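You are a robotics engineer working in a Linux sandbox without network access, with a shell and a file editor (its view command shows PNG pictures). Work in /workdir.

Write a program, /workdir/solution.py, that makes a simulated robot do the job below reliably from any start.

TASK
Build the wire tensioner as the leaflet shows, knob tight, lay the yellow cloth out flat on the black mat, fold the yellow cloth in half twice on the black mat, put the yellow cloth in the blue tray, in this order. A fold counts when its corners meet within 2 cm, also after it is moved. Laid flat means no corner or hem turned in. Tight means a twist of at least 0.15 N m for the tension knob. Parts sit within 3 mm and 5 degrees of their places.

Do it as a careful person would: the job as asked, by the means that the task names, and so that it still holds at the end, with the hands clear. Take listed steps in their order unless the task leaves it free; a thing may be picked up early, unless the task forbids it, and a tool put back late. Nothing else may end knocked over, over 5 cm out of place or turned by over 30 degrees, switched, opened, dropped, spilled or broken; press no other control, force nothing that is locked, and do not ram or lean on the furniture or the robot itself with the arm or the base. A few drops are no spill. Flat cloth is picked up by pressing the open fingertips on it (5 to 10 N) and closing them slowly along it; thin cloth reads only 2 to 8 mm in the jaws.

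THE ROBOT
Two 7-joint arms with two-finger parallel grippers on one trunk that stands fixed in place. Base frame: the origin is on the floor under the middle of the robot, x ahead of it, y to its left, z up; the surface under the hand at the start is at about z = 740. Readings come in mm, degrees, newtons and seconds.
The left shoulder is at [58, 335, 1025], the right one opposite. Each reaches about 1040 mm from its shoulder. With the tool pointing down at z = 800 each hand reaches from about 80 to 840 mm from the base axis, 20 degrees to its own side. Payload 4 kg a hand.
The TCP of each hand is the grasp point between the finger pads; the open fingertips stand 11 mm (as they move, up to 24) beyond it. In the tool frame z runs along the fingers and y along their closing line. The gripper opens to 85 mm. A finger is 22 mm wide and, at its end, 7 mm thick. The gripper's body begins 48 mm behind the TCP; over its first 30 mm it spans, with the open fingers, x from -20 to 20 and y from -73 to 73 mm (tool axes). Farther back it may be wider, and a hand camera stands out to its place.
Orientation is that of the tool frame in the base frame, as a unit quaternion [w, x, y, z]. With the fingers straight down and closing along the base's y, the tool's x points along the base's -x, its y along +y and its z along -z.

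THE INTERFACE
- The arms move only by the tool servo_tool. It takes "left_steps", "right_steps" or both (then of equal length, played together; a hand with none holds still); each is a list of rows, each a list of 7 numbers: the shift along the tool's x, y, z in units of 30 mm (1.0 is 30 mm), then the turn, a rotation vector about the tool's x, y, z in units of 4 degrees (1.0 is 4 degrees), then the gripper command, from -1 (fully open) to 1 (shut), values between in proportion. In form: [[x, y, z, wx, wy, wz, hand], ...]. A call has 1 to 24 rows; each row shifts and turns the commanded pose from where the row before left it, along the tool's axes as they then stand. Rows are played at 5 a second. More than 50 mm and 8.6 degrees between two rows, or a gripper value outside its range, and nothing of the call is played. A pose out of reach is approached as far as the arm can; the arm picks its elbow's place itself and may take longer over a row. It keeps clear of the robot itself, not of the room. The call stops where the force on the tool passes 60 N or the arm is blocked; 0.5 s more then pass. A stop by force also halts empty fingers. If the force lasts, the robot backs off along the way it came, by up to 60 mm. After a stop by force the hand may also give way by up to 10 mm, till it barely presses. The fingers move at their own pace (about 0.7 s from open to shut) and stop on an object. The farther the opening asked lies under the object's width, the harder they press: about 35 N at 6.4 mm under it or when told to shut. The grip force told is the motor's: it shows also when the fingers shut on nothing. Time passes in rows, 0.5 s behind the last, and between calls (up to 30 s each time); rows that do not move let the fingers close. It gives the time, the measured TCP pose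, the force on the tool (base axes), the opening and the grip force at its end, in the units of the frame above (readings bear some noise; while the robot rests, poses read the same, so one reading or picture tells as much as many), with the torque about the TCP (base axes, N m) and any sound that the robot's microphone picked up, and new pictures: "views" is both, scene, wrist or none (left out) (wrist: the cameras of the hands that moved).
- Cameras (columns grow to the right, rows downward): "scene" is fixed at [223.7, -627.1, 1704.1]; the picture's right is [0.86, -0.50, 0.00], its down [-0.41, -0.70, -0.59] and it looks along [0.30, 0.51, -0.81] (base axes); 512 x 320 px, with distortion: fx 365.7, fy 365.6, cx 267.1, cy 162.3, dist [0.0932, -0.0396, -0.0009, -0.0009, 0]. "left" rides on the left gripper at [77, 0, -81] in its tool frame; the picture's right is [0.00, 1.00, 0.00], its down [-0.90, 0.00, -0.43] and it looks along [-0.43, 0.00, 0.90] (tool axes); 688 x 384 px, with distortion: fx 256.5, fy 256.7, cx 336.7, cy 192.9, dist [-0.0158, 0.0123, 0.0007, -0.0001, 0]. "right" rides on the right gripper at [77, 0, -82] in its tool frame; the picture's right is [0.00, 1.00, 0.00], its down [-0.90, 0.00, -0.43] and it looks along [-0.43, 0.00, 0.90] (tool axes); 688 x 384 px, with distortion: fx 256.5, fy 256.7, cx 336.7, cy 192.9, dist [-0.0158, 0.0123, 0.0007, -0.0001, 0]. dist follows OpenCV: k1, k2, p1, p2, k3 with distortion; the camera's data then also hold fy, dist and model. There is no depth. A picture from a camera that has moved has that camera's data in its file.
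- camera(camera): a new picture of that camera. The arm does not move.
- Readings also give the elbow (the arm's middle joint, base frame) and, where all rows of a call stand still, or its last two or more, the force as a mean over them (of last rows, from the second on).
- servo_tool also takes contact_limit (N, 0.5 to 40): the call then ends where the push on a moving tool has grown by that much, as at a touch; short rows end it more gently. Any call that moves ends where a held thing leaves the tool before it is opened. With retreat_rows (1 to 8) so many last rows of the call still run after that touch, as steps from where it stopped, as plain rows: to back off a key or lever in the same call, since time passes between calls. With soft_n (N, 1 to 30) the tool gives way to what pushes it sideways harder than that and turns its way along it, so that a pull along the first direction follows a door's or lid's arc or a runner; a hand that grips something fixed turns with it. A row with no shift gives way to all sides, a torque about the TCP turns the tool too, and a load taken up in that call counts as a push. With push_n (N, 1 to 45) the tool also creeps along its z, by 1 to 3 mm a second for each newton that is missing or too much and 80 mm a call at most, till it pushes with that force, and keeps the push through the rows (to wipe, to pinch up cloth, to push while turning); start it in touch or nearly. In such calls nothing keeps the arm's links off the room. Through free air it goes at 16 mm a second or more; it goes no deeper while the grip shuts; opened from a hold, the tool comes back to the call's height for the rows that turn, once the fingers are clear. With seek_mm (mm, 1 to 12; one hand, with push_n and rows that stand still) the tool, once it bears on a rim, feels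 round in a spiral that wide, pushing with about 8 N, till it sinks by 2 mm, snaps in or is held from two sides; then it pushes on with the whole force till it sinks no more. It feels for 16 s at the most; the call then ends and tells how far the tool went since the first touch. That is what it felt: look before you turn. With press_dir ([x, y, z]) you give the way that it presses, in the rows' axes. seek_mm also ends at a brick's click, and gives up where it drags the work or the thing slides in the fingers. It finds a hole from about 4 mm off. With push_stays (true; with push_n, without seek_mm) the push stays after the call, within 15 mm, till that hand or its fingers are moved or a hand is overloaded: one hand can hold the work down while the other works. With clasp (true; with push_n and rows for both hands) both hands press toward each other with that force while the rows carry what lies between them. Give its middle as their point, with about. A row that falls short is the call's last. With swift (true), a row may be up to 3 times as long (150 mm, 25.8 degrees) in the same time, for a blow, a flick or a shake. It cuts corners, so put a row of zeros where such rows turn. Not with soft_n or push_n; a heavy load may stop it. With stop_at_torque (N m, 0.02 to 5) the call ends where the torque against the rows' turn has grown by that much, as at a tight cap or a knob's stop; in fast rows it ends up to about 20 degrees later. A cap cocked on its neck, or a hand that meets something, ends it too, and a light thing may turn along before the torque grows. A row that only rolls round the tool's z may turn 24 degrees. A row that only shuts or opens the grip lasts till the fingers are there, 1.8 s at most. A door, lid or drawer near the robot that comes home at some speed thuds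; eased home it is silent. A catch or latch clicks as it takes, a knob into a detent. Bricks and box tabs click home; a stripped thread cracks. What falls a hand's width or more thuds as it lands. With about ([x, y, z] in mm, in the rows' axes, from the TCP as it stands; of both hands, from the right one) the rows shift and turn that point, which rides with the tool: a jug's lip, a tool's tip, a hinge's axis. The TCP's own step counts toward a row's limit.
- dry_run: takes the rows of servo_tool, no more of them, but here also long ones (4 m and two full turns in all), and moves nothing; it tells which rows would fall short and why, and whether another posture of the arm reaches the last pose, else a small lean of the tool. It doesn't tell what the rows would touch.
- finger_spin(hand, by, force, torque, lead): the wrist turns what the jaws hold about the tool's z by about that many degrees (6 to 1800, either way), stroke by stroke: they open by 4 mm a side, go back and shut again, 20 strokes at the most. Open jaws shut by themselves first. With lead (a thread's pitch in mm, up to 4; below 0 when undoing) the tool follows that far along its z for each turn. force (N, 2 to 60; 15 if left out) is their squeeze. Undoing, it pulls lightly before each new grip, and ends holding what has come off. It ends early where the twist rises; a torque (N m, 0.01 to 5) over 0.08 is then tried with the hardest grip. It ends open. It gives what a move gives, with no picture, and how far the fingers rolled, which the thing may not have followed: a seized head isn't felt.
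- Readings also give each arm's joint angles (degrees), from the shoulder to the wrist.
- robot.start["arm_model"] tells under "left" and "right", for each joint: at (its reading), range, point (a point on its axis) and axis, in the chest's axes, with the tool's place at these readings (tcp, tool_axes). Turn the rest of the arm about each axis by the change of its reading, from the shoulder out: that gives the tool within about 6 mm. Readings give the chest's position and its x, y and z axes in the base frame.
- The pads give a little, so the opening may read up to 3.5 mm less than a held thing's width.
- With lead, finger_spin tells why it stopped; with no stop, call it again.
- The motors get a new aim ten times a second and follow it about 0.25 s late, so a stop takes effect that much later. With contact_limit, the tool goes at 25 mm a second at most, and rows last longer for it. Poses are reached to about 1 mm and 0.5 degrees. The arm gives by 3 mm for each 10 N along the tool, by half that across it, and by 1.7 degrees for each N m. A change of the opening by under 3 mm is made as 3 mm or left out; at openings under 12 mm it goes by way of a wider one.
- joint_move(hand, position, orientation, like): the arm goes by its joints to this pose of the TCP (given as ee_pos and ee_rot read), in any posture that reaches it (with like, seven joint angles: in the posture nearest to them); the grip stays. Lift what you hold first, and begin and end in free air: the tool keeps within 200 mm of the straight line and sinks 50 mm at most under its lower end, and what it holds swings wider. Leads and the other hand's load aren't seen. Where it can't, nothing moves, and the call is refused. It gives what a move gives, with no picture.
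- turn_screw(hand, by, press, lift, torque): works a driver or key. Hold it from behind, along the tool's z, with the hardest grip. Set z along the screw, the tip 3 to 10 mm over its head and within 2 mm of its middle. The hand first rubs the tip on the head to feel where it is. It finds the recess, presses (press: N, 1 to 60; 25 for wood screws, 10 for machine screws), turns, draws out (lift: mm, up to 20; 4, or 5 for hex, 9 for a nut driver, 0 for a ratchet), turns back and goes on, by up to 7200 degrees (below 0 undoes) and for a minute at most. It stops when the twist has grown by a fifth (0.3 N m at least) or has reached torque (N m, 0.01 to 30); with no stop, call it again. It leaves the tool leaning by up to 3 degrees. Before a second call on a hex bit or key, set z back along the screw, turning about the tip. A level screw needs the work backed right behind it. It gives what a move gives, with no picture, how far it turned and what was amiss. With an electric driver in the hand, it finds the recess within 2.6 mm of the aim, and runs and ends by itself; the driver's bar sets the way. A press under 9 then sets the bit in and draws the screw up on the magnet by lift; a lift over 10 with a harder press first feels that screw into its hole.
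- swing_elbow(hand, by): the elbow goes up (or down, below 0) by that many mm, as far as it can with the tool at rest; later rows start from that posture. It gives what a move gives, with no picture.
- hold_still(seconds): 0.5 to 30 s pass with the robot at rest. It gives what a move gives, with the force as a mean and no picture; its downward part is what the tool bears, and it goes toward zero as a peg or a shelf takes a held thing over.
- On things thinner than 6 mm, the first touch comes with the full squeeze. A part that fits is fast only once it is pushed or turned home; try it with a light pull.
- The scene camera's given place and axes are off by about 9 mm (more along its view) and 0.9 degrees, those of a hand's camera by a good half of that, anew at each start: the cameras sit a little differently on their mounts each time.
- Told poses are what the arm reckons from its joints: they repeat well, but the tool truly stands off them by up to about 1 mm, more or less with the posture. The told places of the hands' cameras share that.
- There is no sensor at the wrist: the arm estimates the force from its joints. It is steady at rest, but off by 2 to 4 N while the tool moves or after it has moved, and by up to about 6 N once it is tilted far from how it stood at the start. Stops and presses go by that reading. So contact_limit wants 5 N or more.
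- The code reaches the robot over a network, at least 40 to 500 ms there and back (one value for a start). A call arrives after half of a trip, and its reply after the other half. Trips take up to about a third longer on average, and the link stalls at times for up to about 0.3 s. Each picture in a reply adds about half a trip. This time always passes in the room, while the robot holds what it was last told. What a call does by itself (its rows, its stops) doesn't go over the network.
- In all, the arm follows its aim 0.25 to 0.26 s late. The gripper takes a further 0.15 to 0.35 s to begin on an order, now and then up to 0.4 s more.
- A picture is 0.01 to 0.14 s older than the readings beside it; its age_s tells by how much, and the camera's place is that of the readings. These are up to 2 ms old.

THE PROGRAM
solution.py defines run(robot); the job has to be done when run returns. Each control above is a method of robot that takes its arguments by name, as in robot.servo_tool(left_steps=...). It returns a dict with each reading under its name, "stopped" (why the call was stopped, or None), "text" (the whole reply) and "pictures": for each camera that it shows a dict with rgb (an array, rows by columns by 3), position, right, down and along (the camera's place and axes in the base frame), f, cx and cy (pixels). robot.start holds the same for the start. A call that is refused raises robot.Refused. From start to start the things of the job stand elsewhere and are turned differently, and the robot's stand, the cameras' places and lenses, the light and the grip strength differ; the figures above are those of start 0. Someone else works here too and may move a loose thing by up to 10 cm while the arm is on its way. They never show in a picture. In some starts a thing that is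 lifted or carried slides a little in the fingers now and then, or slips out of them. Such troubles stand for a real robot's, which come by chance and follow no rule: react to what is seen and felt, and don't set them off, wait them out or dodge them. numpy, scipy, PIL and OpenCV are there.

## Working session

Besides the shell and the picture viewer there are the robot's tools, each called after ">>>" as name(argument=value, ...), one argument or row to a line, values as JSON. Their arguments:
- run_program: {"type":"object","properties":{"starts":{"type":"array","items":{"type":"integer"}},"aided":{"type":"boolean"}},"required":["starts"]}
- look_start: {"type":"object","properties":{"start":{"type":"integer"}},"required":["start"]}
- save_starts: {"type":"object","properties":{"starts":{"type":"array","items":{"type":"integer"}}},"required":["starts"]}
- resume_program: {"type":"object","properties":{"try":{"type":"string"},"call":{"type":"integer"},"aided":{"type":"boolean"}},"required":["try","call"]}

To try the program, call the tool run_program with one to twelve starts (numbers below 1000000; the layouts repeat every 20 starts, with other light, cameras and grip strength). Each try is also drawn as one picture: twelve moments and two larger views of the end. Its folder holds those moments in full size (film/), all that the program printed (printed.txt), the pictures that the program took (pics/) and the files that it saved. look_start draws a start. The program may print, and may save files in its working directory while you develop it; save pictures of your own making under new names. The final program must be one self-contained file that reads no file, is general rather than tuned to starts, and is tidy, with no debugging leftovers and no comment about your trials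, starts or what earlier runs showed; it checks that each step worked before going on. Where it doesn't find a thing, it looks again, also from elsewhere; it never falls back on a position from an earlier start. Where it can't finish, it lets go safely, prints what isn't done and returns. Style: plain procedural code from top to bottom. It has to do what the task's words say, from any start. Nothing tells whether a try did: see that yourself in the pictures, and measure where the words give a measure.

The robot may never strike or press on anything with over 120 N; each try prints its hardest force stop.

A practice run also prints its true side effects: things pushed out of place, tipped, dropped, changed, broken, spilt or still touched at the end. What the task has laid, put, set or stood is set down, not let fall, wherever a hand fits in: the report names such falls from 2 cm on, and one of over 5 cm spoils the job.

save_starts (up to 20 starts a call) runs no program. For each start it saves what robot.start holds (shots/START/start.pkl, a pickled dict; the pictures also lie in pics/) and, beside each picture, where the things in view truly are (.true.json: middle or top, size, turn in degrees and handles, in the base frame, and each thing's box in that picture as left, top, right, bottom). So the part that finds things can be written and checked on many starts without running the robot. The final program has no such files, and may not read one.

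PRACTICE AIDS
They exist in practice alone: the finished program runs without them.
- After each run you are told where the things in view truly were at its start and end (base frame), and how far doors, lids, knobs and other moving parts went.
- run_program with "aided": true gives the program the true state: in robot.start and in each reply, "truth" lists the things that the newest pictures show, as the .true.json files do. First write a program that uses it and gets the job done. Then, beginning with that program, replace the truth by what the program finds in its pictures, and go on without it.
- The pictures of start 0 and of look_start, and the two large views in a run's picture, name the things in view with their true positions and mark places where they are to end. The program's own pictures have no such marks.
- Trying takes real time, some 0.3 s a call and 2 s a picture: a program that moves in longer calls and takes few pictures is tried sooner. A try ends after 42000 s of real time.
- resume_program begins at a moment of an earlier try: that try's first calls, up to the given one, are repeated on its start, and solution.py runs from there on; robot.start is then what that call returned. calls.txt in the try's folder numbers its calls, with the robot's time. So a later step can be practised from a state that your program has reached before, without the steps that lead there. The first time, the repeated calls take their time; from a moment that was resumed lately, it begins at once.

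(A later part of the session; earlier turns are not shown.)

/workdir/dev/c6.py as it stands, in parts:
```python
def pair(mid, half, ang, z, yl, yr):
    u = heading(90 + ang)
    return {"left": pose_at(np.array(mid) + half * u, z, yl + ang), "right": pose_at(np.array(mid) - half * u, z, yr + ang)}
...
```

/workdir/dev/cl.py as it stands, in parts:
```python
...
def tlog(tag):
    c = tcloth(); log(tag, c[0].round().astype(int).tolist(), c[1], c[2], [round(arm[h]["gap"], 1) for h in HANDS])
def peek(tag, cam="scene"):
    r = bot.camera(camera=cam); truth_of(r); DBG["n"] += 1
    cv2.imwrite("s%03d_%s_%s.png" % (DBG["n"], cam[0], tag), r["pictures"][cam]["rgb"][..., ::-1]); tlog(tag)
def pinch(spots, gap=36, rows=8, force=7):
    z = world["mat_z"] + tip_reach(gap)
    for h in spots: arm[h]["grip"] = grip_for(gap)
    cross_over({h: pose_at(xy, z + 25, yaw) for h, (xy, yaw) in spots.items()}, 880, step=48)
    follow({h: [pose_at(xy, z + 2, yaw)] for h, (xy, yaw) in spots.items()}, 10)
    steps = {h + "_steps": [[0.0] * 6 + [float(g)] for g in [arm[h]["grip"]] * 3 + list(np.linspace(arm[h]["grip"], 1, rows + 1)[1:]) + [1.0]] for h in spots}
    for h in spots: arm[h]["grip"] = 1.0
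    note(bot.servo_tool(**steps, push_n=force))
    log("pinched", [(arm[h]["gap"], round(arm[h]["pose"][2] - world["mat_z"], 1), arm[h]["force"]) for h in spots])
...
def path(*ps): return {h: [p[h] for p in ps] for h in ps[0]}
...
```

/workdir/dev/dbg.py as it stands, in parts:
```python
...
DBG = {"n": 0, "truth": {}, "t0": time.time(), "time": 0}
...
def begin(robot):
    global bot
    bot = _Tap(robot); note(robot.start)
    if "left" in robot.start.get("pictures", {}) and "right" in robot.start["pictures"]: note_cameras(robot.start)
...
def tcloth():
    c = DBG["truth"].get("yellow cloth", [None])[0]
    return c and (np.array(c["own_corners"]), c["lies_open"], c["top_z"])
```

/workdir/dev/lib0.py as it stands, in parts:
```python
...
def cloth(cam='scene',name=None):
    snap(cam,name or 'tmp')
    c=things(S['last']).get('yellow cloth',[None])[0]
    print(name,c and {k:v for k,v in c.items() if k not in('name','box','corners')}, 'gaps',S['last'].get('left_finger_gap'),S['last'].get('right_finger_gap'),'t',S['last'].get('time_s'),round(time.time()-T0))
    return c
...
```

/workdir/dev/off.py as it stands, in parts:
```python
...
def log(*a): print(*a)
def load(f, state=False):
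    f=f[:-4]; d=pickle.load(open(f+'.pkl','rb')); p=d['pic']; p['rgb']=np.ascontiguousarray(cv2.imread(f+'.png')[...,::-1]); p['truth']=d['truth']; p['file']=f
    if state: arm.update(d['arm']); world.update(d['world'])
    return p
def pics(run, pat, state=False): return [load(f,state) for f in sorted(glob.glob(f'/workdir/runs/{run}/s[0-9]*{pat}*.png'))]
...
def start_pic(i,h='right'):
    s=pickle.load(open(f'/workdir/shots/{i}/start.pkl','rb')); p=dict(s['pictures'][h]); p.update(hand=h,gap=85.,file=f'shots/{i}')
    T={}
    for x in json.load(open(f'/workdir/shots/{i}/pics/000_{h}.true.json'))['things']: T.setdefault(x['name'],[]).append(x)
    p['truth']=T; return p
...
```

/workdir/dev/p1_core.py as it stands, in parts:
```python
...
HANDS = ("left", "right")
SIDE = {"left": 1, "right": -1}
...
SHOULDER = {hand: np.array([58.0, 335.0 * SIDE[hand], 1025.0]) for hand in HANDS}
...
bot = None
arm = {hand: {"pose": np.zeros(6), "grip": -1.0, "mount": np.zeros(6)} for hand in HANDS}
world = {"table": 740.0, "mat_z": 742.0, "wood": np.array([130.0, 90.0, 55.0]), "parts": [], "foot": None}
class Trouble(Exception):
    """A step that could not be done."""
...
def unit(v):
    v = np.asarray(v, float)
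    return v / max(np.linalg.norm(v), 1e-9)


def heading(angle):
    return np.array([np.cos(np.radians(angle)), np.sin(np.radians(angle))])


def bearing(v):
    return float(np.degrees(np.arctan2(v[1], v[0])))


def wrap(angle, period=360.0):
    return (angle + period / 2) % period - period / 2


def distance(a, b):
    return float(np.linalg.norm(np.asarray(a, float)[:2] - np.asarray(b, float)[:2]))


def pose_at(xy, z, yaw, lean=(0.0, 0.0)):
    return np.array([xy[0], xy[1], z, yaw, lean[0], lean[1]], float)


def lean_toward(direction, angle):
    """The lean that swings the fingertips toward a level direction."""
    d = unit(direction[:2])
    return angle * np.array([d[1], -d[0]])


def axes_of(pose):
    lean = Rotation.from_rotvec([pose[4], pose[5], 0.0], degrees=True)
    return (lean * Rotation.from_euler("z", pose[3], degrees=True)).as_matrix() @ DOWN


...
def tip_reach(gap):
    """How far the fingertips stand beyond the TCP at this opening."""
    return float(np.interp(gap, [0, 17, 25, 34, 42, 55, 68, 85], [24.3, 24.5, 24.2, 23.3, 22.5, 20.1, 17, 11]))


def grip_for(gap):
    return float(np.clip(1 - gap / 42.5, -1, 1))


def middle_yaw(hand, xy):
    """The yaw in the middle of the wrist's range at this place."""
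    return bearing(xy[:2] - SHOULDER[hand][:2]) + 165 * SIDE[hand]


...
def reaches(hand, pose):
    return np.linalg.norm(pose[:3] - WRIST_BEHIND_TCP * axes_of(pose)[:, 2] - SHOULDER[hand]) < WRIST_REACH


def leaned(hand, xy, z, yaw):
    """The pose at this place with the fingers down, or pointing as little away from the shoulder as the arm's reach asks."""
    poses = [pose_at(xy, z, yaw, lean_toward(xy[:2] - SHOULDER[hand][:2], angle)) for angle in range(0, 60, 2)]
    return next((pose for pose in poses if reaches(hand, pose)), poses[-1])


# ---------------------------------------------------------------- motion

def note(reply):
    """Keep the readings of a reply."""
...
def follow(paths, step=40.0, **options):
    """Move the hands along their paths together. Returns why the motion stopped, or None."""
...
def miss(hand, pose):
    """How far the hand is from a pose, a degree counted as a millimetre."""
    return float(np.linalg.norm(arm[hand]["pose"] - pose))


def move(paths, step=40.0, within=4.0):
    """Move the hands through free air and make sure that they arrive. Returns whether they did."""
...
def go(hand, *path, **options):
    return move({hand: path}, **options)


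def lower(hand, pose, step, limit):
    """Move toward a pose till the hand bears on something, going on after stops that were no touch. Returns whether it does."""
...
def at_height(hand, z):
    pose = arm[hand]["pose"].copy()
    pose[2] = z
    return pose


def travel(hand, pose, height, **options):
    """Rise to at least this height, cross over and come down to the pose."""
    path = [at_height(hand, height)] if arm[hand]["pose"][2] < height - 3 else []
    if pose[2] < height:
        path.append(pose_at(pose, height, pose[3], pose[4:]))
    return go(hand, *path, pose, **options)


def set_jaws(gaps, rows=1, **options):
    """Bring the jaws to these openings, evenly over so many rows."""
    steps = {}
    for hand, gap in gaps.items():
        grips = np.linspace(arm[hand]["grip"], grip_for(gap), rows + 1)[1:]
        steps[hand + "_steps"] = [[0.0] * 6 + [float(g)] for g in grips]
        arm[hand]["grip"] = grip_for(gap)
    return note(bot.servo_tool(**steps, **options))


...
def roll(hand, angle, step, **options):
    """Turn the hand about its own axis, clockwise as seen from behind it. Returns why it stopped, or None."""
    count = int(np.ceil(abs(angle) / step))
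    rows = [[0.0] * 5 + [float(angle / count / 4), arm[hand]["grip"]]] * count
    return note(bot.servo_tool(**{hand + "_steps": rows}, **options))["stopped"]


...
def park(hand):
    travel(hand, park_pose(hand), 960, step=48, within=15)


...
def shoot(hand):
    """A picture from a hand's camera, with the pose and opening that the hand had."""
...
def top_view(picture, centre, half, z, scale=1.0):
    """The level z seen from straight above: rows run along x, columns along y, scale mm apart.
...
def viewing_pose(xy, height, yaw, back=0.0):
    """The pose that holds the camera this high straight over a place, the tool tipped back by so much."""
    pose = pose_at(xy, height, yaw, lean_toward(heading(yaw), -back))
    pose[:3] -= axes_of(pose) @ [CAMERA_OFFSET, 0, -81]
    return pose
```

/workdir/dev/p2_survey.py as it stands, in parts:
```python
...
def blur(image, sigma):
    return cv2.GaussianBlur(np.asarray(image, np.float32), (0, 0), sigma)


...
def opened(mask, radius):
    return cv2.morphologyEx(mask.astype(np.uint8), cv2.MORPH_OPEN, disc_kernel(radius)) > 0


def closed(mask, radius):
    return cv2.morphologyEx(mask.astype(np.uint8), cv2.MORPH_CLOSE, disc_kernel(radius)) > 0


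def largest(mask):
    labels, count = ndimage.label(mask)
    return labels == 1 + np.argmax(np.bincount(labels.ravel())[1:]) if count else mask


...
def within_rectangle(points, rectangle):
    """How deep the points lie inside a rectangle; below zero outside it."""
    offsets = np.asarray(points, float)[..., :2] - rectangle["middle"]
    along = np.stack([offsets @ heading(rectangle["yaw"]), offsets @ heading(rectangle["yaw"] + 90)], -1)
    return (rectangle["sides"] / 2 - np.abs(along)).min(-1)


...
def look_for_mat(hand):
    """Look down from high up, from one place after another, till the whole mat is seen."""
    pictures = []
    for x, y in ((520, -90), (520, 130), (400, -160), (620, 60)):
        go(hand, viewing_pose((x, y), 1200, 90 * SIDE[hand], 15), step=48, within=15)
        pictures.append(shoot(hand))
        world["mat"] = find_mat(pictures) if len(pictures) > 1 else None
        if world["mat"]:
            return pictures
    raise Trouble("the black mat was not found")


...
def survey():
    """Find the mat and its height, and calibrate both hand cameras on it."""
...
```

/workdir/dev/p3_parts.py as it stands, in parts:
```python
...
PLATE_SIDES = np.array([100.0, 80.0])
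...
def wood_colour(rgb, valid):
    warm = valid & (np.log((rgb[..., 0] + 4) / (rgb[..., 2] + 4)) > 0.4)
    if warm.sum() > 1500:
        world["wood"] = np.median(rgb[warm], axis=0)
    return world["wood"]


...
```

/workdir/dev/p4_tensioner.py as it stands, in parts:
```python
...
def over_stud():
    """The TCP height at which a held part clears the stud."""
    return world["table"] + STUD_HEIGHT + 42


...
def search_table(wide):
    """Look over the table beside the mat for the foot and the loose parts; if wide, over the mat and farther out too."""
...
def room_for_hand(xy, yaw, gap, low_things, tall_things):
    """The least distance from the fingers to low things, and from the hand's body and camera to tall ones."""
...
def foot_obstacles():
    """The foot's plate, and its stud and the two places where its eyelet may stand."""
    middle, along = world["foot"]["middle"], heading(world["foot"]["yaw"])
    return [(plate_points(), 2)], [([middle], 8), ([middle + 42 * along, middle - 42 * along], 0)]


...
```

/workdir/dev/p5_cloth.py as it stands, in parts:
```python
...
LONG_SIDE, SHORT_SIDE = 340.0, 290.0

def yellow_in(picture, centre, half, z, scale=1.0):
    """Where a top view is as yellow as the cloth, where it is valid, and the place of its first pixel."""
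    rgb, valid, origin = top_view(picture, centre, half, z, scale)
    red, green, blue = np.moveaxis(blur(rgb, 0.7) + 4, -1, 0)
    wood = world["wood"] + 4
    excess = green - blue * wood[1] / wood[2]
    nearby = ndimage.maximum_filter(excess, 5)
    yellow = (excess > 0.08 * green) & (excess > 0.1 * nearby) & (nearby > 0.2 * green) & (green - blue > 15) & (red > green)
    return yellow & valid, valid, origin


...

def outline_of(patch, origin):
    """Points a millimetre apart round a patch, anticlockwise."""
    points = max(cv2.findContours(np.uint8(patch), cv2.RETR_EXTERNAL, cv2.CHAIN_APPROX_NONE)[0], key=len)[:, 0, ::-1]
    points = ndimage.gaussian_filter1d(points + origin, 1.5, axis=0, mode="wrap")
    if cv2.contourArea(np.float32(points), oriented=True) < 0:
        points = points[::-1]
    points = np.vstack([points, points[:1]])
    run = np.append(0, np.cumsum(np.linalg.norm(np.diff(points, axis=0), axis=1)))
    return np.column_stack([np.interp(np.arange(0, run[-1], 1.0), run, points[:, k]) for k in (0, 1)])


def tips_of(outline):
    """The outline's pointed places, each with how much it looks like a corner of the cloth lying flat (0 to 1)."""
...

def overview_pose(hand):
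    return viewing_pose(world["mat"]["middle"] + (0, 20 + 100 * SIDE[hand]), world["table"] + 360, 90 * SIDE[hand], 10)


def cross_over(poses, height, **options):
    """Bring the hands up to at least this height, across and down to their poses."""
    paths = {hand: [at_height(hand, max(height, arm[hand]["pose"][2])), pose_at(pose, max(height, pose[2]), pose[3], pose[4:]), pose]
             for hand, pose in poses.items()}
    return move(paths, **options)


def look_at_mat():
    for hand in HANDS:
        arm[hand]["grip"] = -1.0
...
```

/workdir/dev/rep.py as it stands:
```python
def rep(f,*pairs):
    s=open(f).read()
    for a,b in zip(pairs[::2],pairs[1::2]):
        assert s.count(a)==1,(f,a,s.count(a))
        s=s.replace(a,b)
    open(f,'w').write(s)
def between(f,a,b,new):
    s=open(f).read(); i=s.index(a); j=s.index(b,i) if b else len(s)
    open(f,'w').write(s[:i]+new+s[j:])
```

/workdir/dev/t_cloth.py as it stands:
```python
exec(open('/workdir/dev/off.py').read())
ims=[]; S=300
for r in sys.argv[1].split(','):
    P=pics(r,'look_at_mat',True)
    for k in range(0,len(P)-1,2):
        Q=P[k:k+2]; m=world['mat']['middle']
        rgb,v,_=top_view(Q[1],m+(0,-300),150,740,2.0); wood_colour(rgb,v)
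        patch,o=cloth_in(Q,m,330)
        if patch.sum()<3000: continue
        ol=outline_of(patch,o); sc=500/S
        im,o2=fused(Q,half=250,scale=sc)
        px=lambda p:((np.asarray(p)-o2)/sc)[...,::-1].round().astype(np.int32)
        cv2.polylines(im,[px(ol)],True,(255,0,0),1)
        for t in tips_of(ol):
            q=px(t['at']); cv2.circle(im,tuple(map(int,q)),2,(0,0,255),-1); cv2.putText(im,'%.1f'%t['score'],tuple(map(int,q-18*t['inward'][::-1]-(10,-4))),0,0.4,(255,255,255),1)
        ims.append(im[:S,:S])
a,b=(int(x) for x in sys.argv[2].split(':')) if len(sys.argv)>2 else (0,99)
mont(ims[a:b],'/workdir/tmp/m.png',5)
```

View /workdir/tmp/m.png

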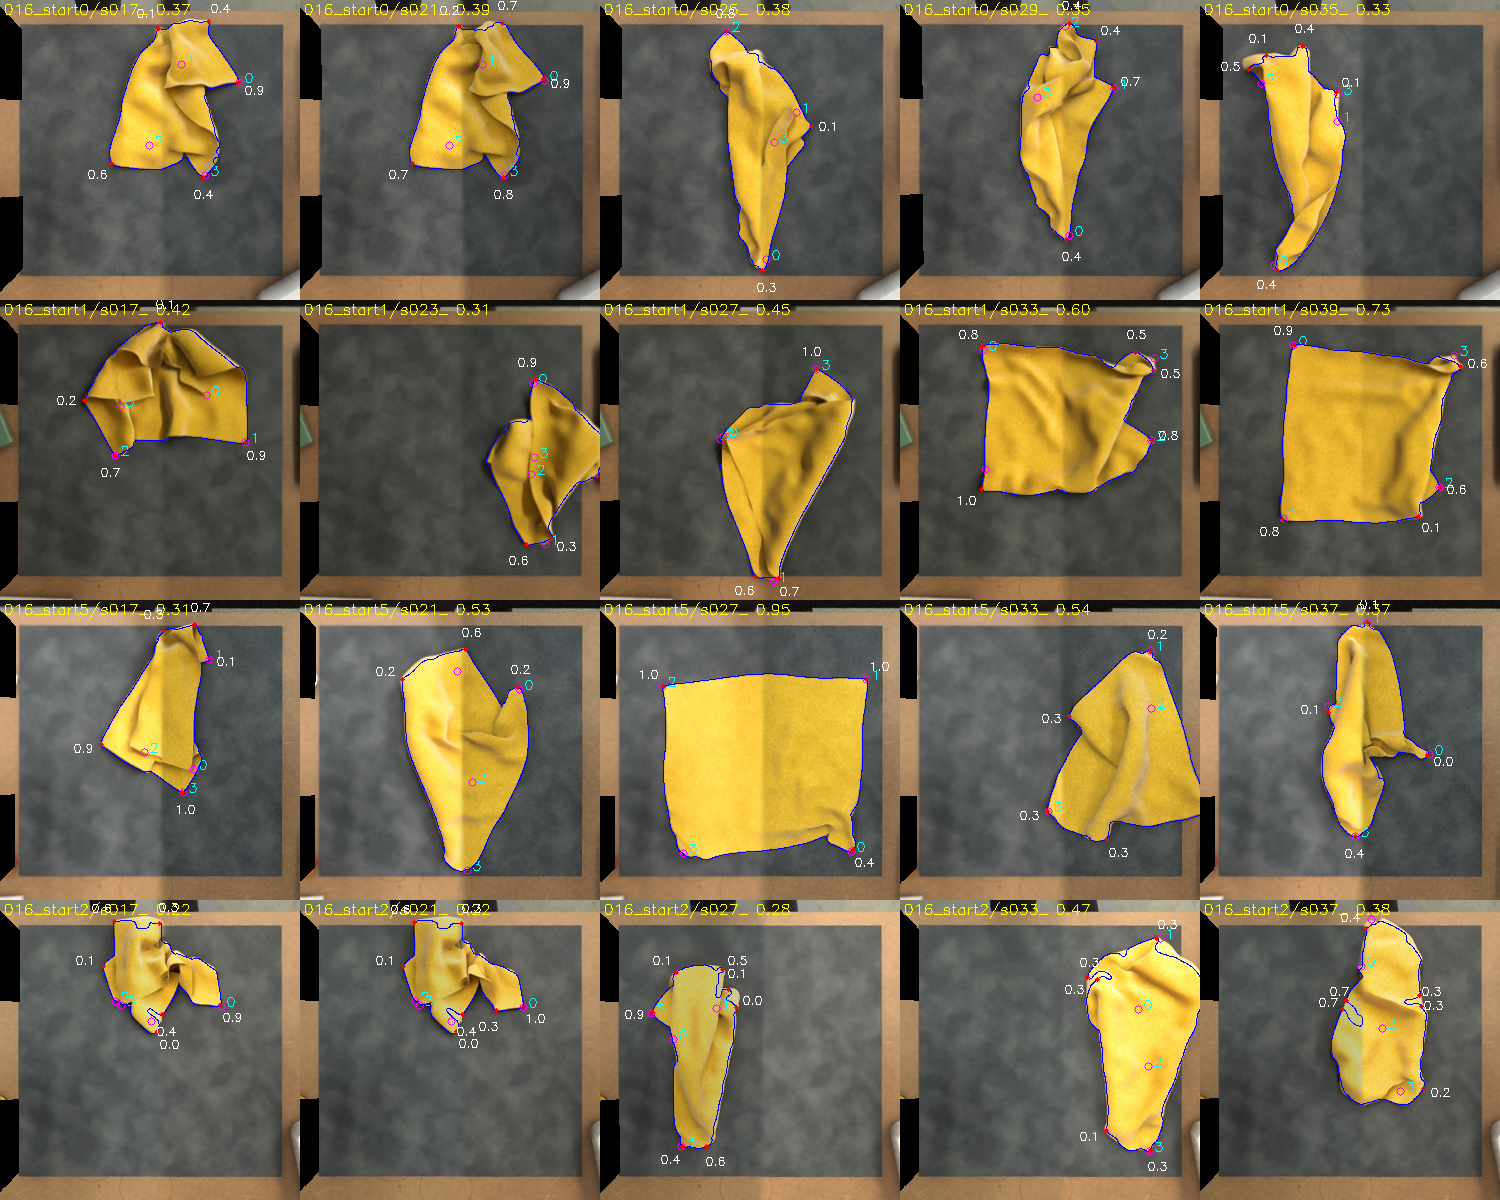

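```bash
cd /workdir/dev; python3 - <<'E'
import json
print([tuple(int(v) for v in [t for h in ('left','right','scene') for t in json.load(open(f'/workdir/shots/{i}/pics/000_{h}.true.json'))['things'] if t['name']=='black mat'][0]['top'][:2]) for i in range(20)])
import sys; sys.path.insert(0,'.')
from rep import *
between('p1_core.py','def leaned(','# ---------------------------------------------------------------- motion','''def tip_pose(hand, xy, height, yaw, level=False):
    """The pose that holds the shut fingertips this high over the mat, pointing down or as little outward as the reach asks.

    If level, the tool leans only about its closing line, so that both fingertips stay equally high."""
    outward = xy[:2] - SHOULDER[hand][:2]
    if level:
        outward = heading(yaw) * np.copysign(1, heading(yaw) @ outward)
    for angle in range(0, 26 if level else 56, 2):
        pose = pose_at(xy, world["mat_z"] + height + 11 * np.sin(np.radians(angle)), yaw, lean_toward(outward, angle))
        pose[:3] -= tip_reach(0) * axes_of(pose)[:, 2]
        if reaches(hand, pose):
            break
    return pose


''')
rep('p1_core.py','''def set_jaws(''','''def cross_over(poses, height, **options):
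    """The same for several hands at once."""
    paths = {}
    for hand, pose in poses.items():
        paths[hand] = [at_height(hand, max(height, arm[hand]["pose"][2])), pose_at(pose, max(height, pose[2]), pose[3], pose[4:]), pose]
    return move(paths, **options)


def set_jaws(''')
between('p5_cloth.py','def yellow_in(','def outline_of(','''def yellow_in(picture, centre, half, z):
    """Where a top view shows the cloth's colour, where it is valid, and the place of each of its pixels."""
    rgb, valid, origin = top_view(picture, centre, half, z)
    places = origin + np.moveaxis(np.indices(valid.shape), 0, -1)
    red, green, blue = np.moveaxis(blur(rgb, 0.7) + 4, -1, 0)
    wood = world["wood"] + 4
    yellower = green - blue * wood[1] / wood[2]
    yellow = (yellower > 0.08 * green) & (ndimage.maximum_filter(yellower, 5) > 0.2 * green) & (green - blue > 15)
    warm = (red - blue > 0.25 * red) & (red - blue > 15) & (within_rectangle(places, world["mat"]) > 5)
    past_blur = red - blue > 0.35 * ndimage.maximum_filter(red - blue, 5)
    return (yellow | warm) & past_blur & (red > green) & valid, valid, places


def cloth_in(pictures, centre, half, height=1.0):
    """The outline of the cloth, each spot taken from the nearest camera that sees it; None if there is hardly any."""
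    yellow, nearest = False, np.inf
    for picture in pictures:
        seen, valid, places = yellow_in(picture, centre, half, world["mat_z"] + height)
        away = np.where(valid, np.linalg.norm(places - picture["position"][:2], axis=-1), np.inf)
        yellow, nearest = np.where(away < nearest, seen, yellow), np.minimum(away, nearest)
    patch = largest(closed(opened(yellow, 1), 3))
    return outline_of(patch, places[0, 0]) if patch.sum() > 2500 else None


def area_of(outline):
    return cv2.contourArea(np.float32(outline))


''')
between('p5_cloth.py','def overview_pose(',None,'''def stretch_of(outline, first, last):
    """The outline from one tip on to another."""
    return outline.take(first["index"] + np.arange((last["index"] - first["index"]) % len(outline) + 1), 0, mode="wrap")


def inward_of(stretch):
    """The direction from a stretch of outline into the cloth."""
    return heading(bearing(stretch[-1] - stretch[0]) + 90)


def corners_of(outline):
    """The outline's four outermost points, anticlockwise, if it is taken for a rectangle."""
    angle = cv2.minAreaRect(np.float32(outline))[2]
    return np.array([outline[np.argmax(outline @ heading(angle + 45 + 90 * k))] for k in range(4)])


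def is_rectangle(outline, sides, play):
    """Whether the outline is that of a rectangle with these sides, with every corner and every hem out."""
    corners = corners_of(outline)
    lengths = np.linalg.norm(np.roll(corners, -1, 0) - corners, axis=1)
    lacking = min((np.tile(order, 2) - lengths for order in (sides, sides[::-1])), key=lambda v: np.abs(v).max())
    tips = [tip for tip in tips_of(outline) if tip["angle"] < 112 and tip["blunt"] < 7]
    pointed = [any(distance(tip["at"], corner) < 8 for tip in tips) for corner in corners]
    log("rectangle", lacking, pointed, area_of(outline) / np.prod(sides))
    return all(pointed) and np.abs(lacking).max() < play and area_of(outline) > np.prod(np.array(sides) - play / 2)


def look_at_mat():
    """Look down on the mat with both hands. Returns the cloth's outline, or None."""
    poses = {}
    for hand in HANDS:
        arm[hand]["grip"] = -1.0
        xy = (min(world["mat"]["middle"][0], 560), world["mat"]["middle"][1] + 10 + 100 * SIDE[hand])
        poses[hand] = viewing_pose(xy, world["table"] + 380, 90 * SIDE[hand], 10)
    cross_over(poses, over_stud(), step=48, within=15)
    return cloth_in([shoot(hand) for hand in HANDS], world["mat"]["middle"], 330)
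''')
E
cat > p6_handling.py <<'E'


# ---------------------------------------------------------------- handling the cloth
# A pinch is given by where the two fingertips come down, and by how far the second of them sweeps: 1 is all the way to the first.

PINCH_GAP, PINCH_FORCE = 48.0, 9.0


def pinch_at(first, second, share):
    return {"at": (first + second) / 2, "line": bearing(second - first), "gap": distance(first, second), "share": share}


def pinch_along_hem(stretch):
    """A pinch at the start of a stretch of outline that gathers the corner toward a finger which stays on the hem."""
    along = unit(stretch[55] - stretch[8])
    outer = stretch[8] + 9 * unit(heading(bearing(along) + 90) * (heading(bearing(along) + 90) @ stretch.inward))
    return pinch_at(outer + PINCH_GAP * along, outer, 1.0)
E
cat > p6_handling.py <<'E'


# ---------------------------------------------------------------- handling the cloth

PINCH_GAP, PINCH_FORCE = 48.0, 9.0


def pinch_from(place, direction, share=1.0, gap=PINCH_GAP):
    """A pinch with one fingertip at this place and the other a gap away; share is how much of the way the first one sweeps."""
    return {"at": place + gap / 2 * unit(direction), "line": bearing(direction), "gap": gap, "share": share}


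def pinch_along_hem(stretch, inward):
    """A pinch that gathers the corner at the start of a stretch of outline along its hem."""
    along = unit(stretch[56] - stretch[8])
    return pinch_from(stretch[8] + 9 * unit(inward - along * (inward @ along)), along)


def pinch_across_tip(outline, index, gap=PINCH_GAP):
    """A pinch that takes a point of the outline from both sides."""
    before, after = outline.take([index - 35, index + 35], 0, mode="wrap")
    across = unit(after - before)
    inward = heading(bearing(across) + 90)
    middle = (before + after) / 2
    middle = middle + max(20 - (middle - outline[index]) @ inward, 0) * inward
    return pinch_from(middle - gap / 2 * across, across, 0.5, gap)


def fit_hand(hand, pinch, turn, goal, near_yaw=None):
    """The pinch with a yaw at which this hand can make it and then bring it, turned by so much, to the goal; or None."""
    low, tall = foot_obstacles()
    options = []
    for yaw in np.arange(-540, 540, 180) + (pinch["line"] + 90) % 180:
        strain = max(abs(yaw - middle_yaw(hand, pinch["at"])), abs(yaw + turn - middle_yaw(hand, goal)))
        room = room_for_hand(pinch["at"], yaw, pinch["gap"], low, tall)
        if strain < 168 and room > 4 and reaches(hand, tip_pose(hand, pinch["at"], 0, yaw, level=True)):
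            options.append((strain + 2 * max(25 - room, 0) if near_yaw is None else abs(yaw - near_yaw), yaw))
    return dict(pinch, yaw=min(options)[1]) if options else None


def sweep_jaws(pinches, opening, force):
    """Shut or open the jaws slowly with the fingertips pressed on the cloth, each finger going its share of the way."""
    steps = {}
    for hand, pinch in pinches.items():
        shares = np.concatenate([np.zeros(3), np.linspace(0, 1, 12), [1]])
        gaps = (pinch["gap"] + 6) * shares if opening else pinch["gap"] * (1 - shares)
        drift = (pinch["share"] - 0.5) * np.sign(heading(pinch["line"]) @ heading(pinch["yaw"] + 90))
        steps[hand + "_steps"] = [[0.0, float(drift * (before - gap) / 30), 0.0, 0.0, 0.0, 0.0, grip_for(gap)]
                                  for before, gap in zip(gaps, gaps[1:])]
        arm[hand]["grip"] = grip_for(gaps[-1])
    if note(bot.servo_tool(**steps, push_n=force))["stopped"]:
        set_jaws({hand: pinch["gap"] * opening for hand, pinch in pinches.items()}, 5)


def gripping(hands):
    return all(0.6 < arm[hand]["gap"] < 30 for hand in hands)


def hover(pinches, height):
    for hand, pinch in pinches.items():
        arm[hand]["grip"] = grip_for(pinch["gap"])
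    poses = {hand: tip_pose(hand, pinch["at"], height, pinch["yaw"], level=True) for hand, pinch in pinches.items()}
    return cross_over(poses, over_stud(), step=48)


def pinch_up(pinches):
    """Press the open fingertips on the cloth and shut them along it. Returns whether every hand has hold of it."""
    if not hover(pinches, 28):
        log("hover missed", [(arm[h]["pose"], pinches[h]) for h in pinches])
        return False
    follow({hand: [tip_pose(hand, pinch["at"], 1, pinch["yaw"], level=True)] for hand, pinch in pinches.items()}, 5, contact_limit=8)
    sweep_jaws(pinches, False, PINCH_FORCE)
    log("pinched", [(h, arm[h]["gap"], arm[h]["pose"].round()) for h in pinches])
    return gripping(pinches)


def carry(stations, step):
    """Take the held cloth through these stations, each a pose for every hand. Returns whether they all still hold it."""
    for poses in stations:
        for _ in range(3):
            if not follow({hand: [pose] for hand, pose in poses.items()}, step) or not gripping(poses):
                break
        if max(miss(h, poses[h]) for h in poses) > 12: log("short", [(poses[h].round(), arm[h]["pose"].round()) for h in poses], DBG["reply"]["text"].split("time_s")[0][:200])
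        if not gripping(poses):
            return False
    return True


def let_go():
    """Set down on the mat whatever the hands still hold, and open them."""
    holders = [hand for hand in HANDS if gripping([hand])]
    if len(holders) == 1 and arm[holders[0]]["pose"][2] > world["mat_z"] + 50:
        hand = holders[0]
        other = HANDS[hand == "left"]
        park(other)
        drape(hand, arm[hand]["pose"][3], arm[hand]["pose"][2] - world["mat_z"])
    elif holders:
        follow({hand: [tip_pose(hand, arm[hand]["pose"], 8, arm[hand]["pose"][3])] for hand in holders}, 20, contact_limit=8)
    set_jaws({hand: 60 for hand in HANDS})


# ---------------------------------------------------------------- laying the cloth out flat

def drape_line(hand):
    """Where this hand ends when it drapes the cloth across the mat, and the direction in which it goes."""
    middle = world["mat"]["middle"]
    return np.array([min(middle[0] + 185, 720), middle[1] + 20 + 150 * SIDE[hand]]), heading(38 * SIDE[hand])


def drape(hand, yaw, length):
    """Let the cloth hang from one hand and trail it out over the mat, so that its lowest corner ends up showing."""
    end, way = drape_line(hand)
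    run = min(length + 110, 500)
    here = arm[hand]["pose"]
    lifted = [tip_pose(hand, here, 150, here[3]), tip_pose(hand, (here[:2] + end - run * way) / 2, length, (here[3] + yaw) / 2)]
    lifted = [pose for pose in lifted if pose[2] > here[2]]
    stations = [(run, length), (run - 45, length - 25), (45, 45), (0, 6)]
    carry([{hand: pose} for pose in lifted + [tip_pose(hand, end - back * way, height, yaw) for back, height in stations]], 35)
    tlog("draped")
    set_jaws({hand: 50})


def heap_in(picture, centre, half):
    """The middle of the heap of cloth in this picture, or None."""
    outline = cloth_in([picture], centre, half, 25)
    if outline is None or area_of(outline) < 6000:
        return None
    inside = np.zeros((2 * half + 1, 2 * half + 1), np.uint8)
    cv2.fillPoly(inside, [np.int32(outline - centre + half)[:, ::-1]], 1)
    depth = ndimage.distance_transform_edt(np.pad(inside, 1))[1:-1, 1:-1]
    return centre - half + np.array(np.unravel_index(depth.argmax(), depth.shape))


def find_heap():
    """Look over the table for the cloth. Returns the hand on its side, and its middle."""
    for hand, y in (("left", 340), ("left", 120), ("left", 540), ("right", -150), ("right", -400)):
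        xy = np.array([min(world["mat"]["middle"][0], 540), world["mat"]["middle"][1] + y])
        arm[hand]["grip"] = -1.0
        park(HANDS[hand == "left"])
        travel(hand, viewing_pose(xy, world["table"] + 440, 90 * SIDE[hand], 10), over_stud(), step=48, within=15)
        heap = heap_in(shoot(hand), xy + (80, 0), 400)
        if heap is not None:
            return hand, heap
    raise Trouble("the yellow cloth was not found")


def fetch_cloth():
    """Take the cloth from where it lies in a heap and drape it over the mat."""
    for attempt in range(6):
        hand, heap = find_heap()
        for _ in range(3):
            yaw = bearing(heap - SHOULDER[hand][:2]) + 180 * SIDE[hand]
            arm[hand]["grip"] = grip_for(54)
            travel(hand, tip_pose(hand, heap, 150, yaw, level=True), over_stud())
            before, heap = heap, heap_in(shoot(hand), heap, 220)
            if heap is None or distance(heap, before) < 25:
                break
        if heap is None:
            continue
        go(hand, tip_pose(hand, heap, 70, yaw, level=True))
        lower(hand, tip_pose(hand, heap, 0 if attempt else 18, yaw, level=True), 5, 7)
        set_jaws({hand: 0}, 6)
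        log("heap", heap, arm[hand]["gap"], arm[hand]["pose"])
        if gripping([hand]) and carry([{hand: tip_pose(hand, heap, height, yaw)} for height in (100, 330)], 30):
            drape(hand, 120 * SIDE[hand], 360)
            return
        let_go()
    raise Trouble("the yellow cloth could not be picked up")


def cloth_middle(depth, width):
    """Where the middle of a cloth this deep and wide should lie: on the mat, within reach and away from the tensioner."""
    mat = world["mat"]
    play = np.maximum((mat["sides"] - (depth, width)) / 2 - 14, 0)
    return np.clip((520, max(mat["middle"][1] + 15, 30)), mat["middle"] - play, mat["middle"] + play)


def plan_spread(pinches, inward, depth):
    """Share two pinches out between the hands, so that the cloth, which lies inward of them, can be laid along x; or None."""
    for first, second in sorted((pinches, pinches[::-1]), key=lambda pair: -pair[0]["at"][1]):
        turn = wrap(90 - bearing(first["at"] - second["at"]))
        middle = cloth_middle(depth, LONG_SIDE + SHORT_SIDE - depth)
        way = -np.sign(heading(bearing(inward) + turn)[0])
        fitted = {hand: fit_hand(hand, pinch, turn, middle + (way * depth / 2, 130 * SIDE[hand]))
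                  for hand, pinch in zip(HANDS, (first, second))}
        if abs(turn) < 115 and all(fitted.values()):
            return {"pinches": fitted, "turn": turn, "way": way, "middle": middle, "depth": depth}
    return None


def pair_poses(middle, half, turn, height, yaws, level=False):
    """Poses for both hands, half this far to either side of a middle; unturned, the left one lies toward +y."""
    return {hand: tip_pose(hand, middle + half * heading(turn + 90 * SIDE[hand]), height, yaws[hand] + turn, level) for hand in HANDS}


def held_pair():
    """The middle between both hands' fingertips, half their distance, how far the pair is turned, and their yaws if it were not."""
    left, right = [(arm[hand]["pose"][:3] + tip_reach(0) * axes_of(arm[hand]["pose"])[:, 2])[:2] for hand in HANDS]
    turn = wrap(bearing(left - right) - 90)
    return (left + right) / 2, distance(left, right) / 2, turn, {hand: arm[hand]["pose"][3] - turn for hand in HANDS}


def lift_pair(goal, goal_turn, height):
    """Raise the cloth between both hands and bring it, hanging free, over the goal. Returns whether they still hold it."""
    middle, half, turn, yaws = held_pair()
    via = (middle + world["mat"]["middle"]) / 2 if distance(middle, goal) > 150 else middle
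    count = int(abs(goal_turn - turn) // 25) + 1
    stations = [pair_poses((middle + via) / 2, half - 1, turn, 0.45 * height, yaws), pair_poses(via, half - 1, turn, height, yaws)]
    for share in np.arange(1, count + 1) / count:
        stations.append(pair_poses(via + share * (goal - via), half - 1, turn + share * (goal_turn - turn), height, yaws))
    return carry(stations, 35)


def spread(job):
    """Lift the cloth by two pinches and trail it out over the mat."""
    depth, forward = job["depth"], np.array([job["way"], 0.0])
    end = job["middle"] + (depth / 2 - 9) * forward
    if pinch_up(job["pinches"]):
        _, half, _, yaws = held_pair()
        stations = [pair_poses(end - back * forward, half - 1, 0, height, yaws, level=height < 50)
                    for back, height in ((depth + 15, depth - 40), (70, 45), (0, 3))]
        if lift_pair(end - (depth + 55) * forward, 0, depth + 5) and carry(stations, 25):
            sweep_jaws(job["pinches"], True, 3)
            world["last held"] = end
            return
    let_go()


def hem_spread(outline, tips):
    """The spread by the stretch of outline that looks most like a whole hem, or None."""
    jobs = []
    for first in tips:
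        for last in tips:
            stretch = stretch_of(outline, first, last)
            chord = distance(first["at"], last["at"])
            if not (215 < chord < LONG_SIDE + 15 and len(stretch) < 1.25 * chord):
                continue
            inward = inward_of(stretch)
            length = min((LONG_SIDE, SHORT_SIDE), key=lambda side: abs(side - len(stretch) + 3))
            bulge = -((stretch - stretch[0]) @ inward).min()
            doubt = ((length - len(stretch)) / 35) ** 2 + (bulge / 25) ** 2
            score = np.sqrt(first["score"] * last["score"]) / (1 + doubt)
            score *= 0.5 if distance(stretch.mean(0), world["last held"]) < 50 else 1.0
            pinches = [pinch_along_hem(stretch, inward), pinch_along_hem(stretch[::-1], inward)]
            job = plan_spread(pinches, inward, LONG_SIDE + SHORT_SIDE - length)
            if job and score > 0.25:
                jobs.append(dict(job, score=score - abs(job["turn"]) / 1000))
    return max(jobs, key=lambda job: job["score"], default=None)


def diagonal_spread(outline):
    """The spread by the two ends of the cloth if it lies stretched out from corner to corner, or None."""
    apart = np.linalg.norm(outline[::3, None] - outline[None, ::3], axis=-1)
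    ends = 3 * np.array(np.unravel_index(apart.argmax(), apart.shape))
    if apart.max() < 365:
        return None
    across = heading(bearing(outline[ends[0]] - outline[ends[1]]) + 90)
    pinches = [dict(pinch_across_tip(outline, end), share=0.5) for end in ends]
    return plan_spread(pinches, across * -np.sign(across[0]), 250) or plan_spread(pinches, across * np.sign(across[0]), 250)


def drape_by_tip(outline, tips, skip):
    """Drape the cloth from one of its tips, the most corner-like but for so many. Returns whether a hand could get at one."""
    tips = [tip for tip in tips if distance(tip["at"], world["last held"]) > 50] or tips
    tips = sorted(tips, key=lambda tip: -tip["score"])
    for tip in tips[skip % len(tips):] + tips if tips else []:
        for hand in HANDS:
            end, way = drape_line(hand)
            turn = wrap(bearing(-way) - bearing(tip["inward"]))
            pinch = fit_hand(hand, pinch_across_tip(outline, tip["index"]), turn, end)
            if pinch:
                park(HANDS[hand == "left"])
                if pinch_up({hand: pinch}):
                    drape(hand, pinch["yaw"] + turn, 440)
                    world["last held"] = end
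                else:
                    let_go()
                return True
    return False


def lay_flat():
    """Work the cloth open on the mat till it lies flat. Returns its outline."""
    world["last held"] = drape_line("left")[0]
    best_area, stalls, drapes = 0.0, 0, 0
    for _ in range(24):
        outline = look_at_mat()
        tlog("VIEW")
        if outline is None or np.mean(within_rectangle(outline, world["mat"]) > -25) < 0.6:
            fetch_cloth()
            continue
        on_mat = within_rectangle(outline, world["mat"]).min() > -2
        if area_of(outline) > 80000 and is_rectangle(outline, (LONG_SIDE, SHORT_SIDE), 14) and on_mat:
            return outline
        stalls = 0 if area_of(outline) > 1.02 * best_area else stalls + 1
        best_area = max(best_area, area_of(outline))
        tips = tips_of(outline)
        patience = 5 if area_of(outline) > 0.8 * LONG_SIDE * SHORT_SIDE else 2
        hem, diagonal = hem_spread(outline, tips), diagonal_spread(outline)
        job = hem if hem and (hem["score"] > 0.5 or not diagonal or area_of(outline) > 60000) else diagonal
        log("choice", area_of(outline) / LONG_SIDE / SHORT_SIDE, stalls, hem and round(hem["score"], 2), bool(diagonal), job and (job is hem, job["turn"], job["way"], job["depth"]))
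        if job and stalls < patience:
            spread(job)
            continue
        if not drape_by_tip(outline, tips, drapes // 2):
            fetch_cloth()
        best_area, stalls, drapes = 0.0, 0, drapes + 1
    raise Trouble("the cloth does not lie flat")
E
python3 - <<'E'
s=open('/workdir/dev/cl.py').read()
open('/workdir/dev/cl.py','w').write(s[:s.index('def pinch(')].replace('c = tcloth(); log(tag, c[0].round().astype(int).tolist(), c[1], c[2], [round(arm[h]["gap"], 1) for h in HANDS])','c = tcloth()\n    if c: log(tag, c[0].round().astype(int).tolist(), c[1], c[2], [round(arm[h]["gap"], 1) for h in HANDS])'))
E
cat > c8.py <<'E'
def run(robot):
    begin(robot); survey(); search_table(False); park("right")
    try:
        fetch_cloth(); lay_flat(); log("FLAT")
    except Trouble as e: log("TROUBLE", e)
E
./mk.sh cl.py c8.py; sed -i 's/patch,o=cloth_in(Q,m,330)/ol=cloth_in(Q,m,330)/; s/if patch.sum()<3000: continue/if ol is None: continue/; s/ol=outline_of(patch,o); sc/sc/' t_cloth.py; cat > /workdir/tmp/a.py <<'E'
exec(open('/workdir/dev/off.py').read())
for r in ['016_start0','016_start1','016_start5','016_start2','019_start5']:
    P=pics(r,'look_at_mat',True); world['foot']={'middle':world['mat']['middle']+(0,-250),'yaw':0,'sides':PLATE_SIDES}; world['last held']=np.zeros(2)
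    for k in range(0,len(P)-1,2):
        Q=P[k:k+2]; m=world['mat']['middle']; t=time.time()
        rgb,v,_=top_view(Q[1],m+(0,-300),150,740,2.0); wood_colour(rgb,v)
        ol=cloth_in(Q,m,330); tips=tips_of(ol); h=hem_spread(ol,tips); d=diagonal_spread(ol)
        if area_of(ol)>80000: is_rectangle(ol,(340.,290.),14)
        print(r,k,round(area_of(ol)/340/290,2),Q[0]['truth']['yellow cloth'][0]['lies_open'] if 'yellow cloth' in Q[0]['truth'] else 0,h and (round(h['score'],2),round(h['turn'])),bool(d),round(time.time()-t,1))
    if r!='019_start5':
        p=pics(r,'tub')[0]; print(heap_in(p,m+(80,340),400),p['truth']['yellow cloth'][0]['centre'])
E
python3 /workdir/tmp/a.py
```

```text
[(545, 100), (445, 50), (545, 50), (595, 50), (445, 100), (445, 0), (545, 100), (595, 50), (445, 50), (445, -50), (545, 100), (445, 50), (495, 50), (445, 100), (595, 0), (445, 0), (445, 0), (445, 0), (495, 100), (445, 0)]
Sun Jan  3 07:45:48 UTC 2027
016_start0 0 0.37 0.37 None False 0.2
016_start0 2 0.38 0.39 None False 0.2
016_start0 4 0.35 0.38 None True 0.2
016_start0 6 0.32 0.35 (np.float64(0.34), -74) False 0.2
016_start0 8 0.33 0.33 None True 0.2
[807. 381.] [811.0, 379.0, 760.0]
016_start1 0 0.43 0.42 None False 0.2
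016_start1 2 0.32 0.31 None False 0.2
016_start1 4 0.45 0.45 None False 0.2
016_start1 6 0.61 0.6 (np.float64(0.25), -89) False 0.2
016_start1 8 0.74 0.73 (np.float64(0.66), -86) True 0.2
[593. 427.] [593.0, 425.0, 760.0]
016_start5 0 0.29 0.31 (np.float64(0.24), -86) False 0.2
016_start5 2 0.52 0.53 None True 0.2
rectangle [ 3.4   0.14 11.3  53.36] [False, True, True, False] 0.9438423703155512
016_start5 4 0.94 0.95 (np.float64(0.67), -2) True 0.2
016_start5 6 0.54 0.54 (np.float64(0.32), 71) False 0.2
016_start5 8 0.34 0.37 None False 0.2
[625. 363.] [627.0, 359.0, 760.0]
016_start2 0 0.21 0.22 None False 0.2
016_start2 2 0.21 0.22 None False 0.2
016_start2 4 0.29 0.28 None False 0.2
016_start2 6 0.47 0.47 None False 0.2
016_start2 8 0.37 0.38 None False 0.2
[719. 382.] [722.0, 377.0, 760.0]
rectangle [-0.49  1.97  4.57 16.27] [True, True, True, False] 1.0101039358187143
019_start5 0 1.01 0.99 (np.float64(0.84), 89) True 0.2
019_start5 2 0.42 0.42 (np.float64(0.6), 0) False 0.2
```

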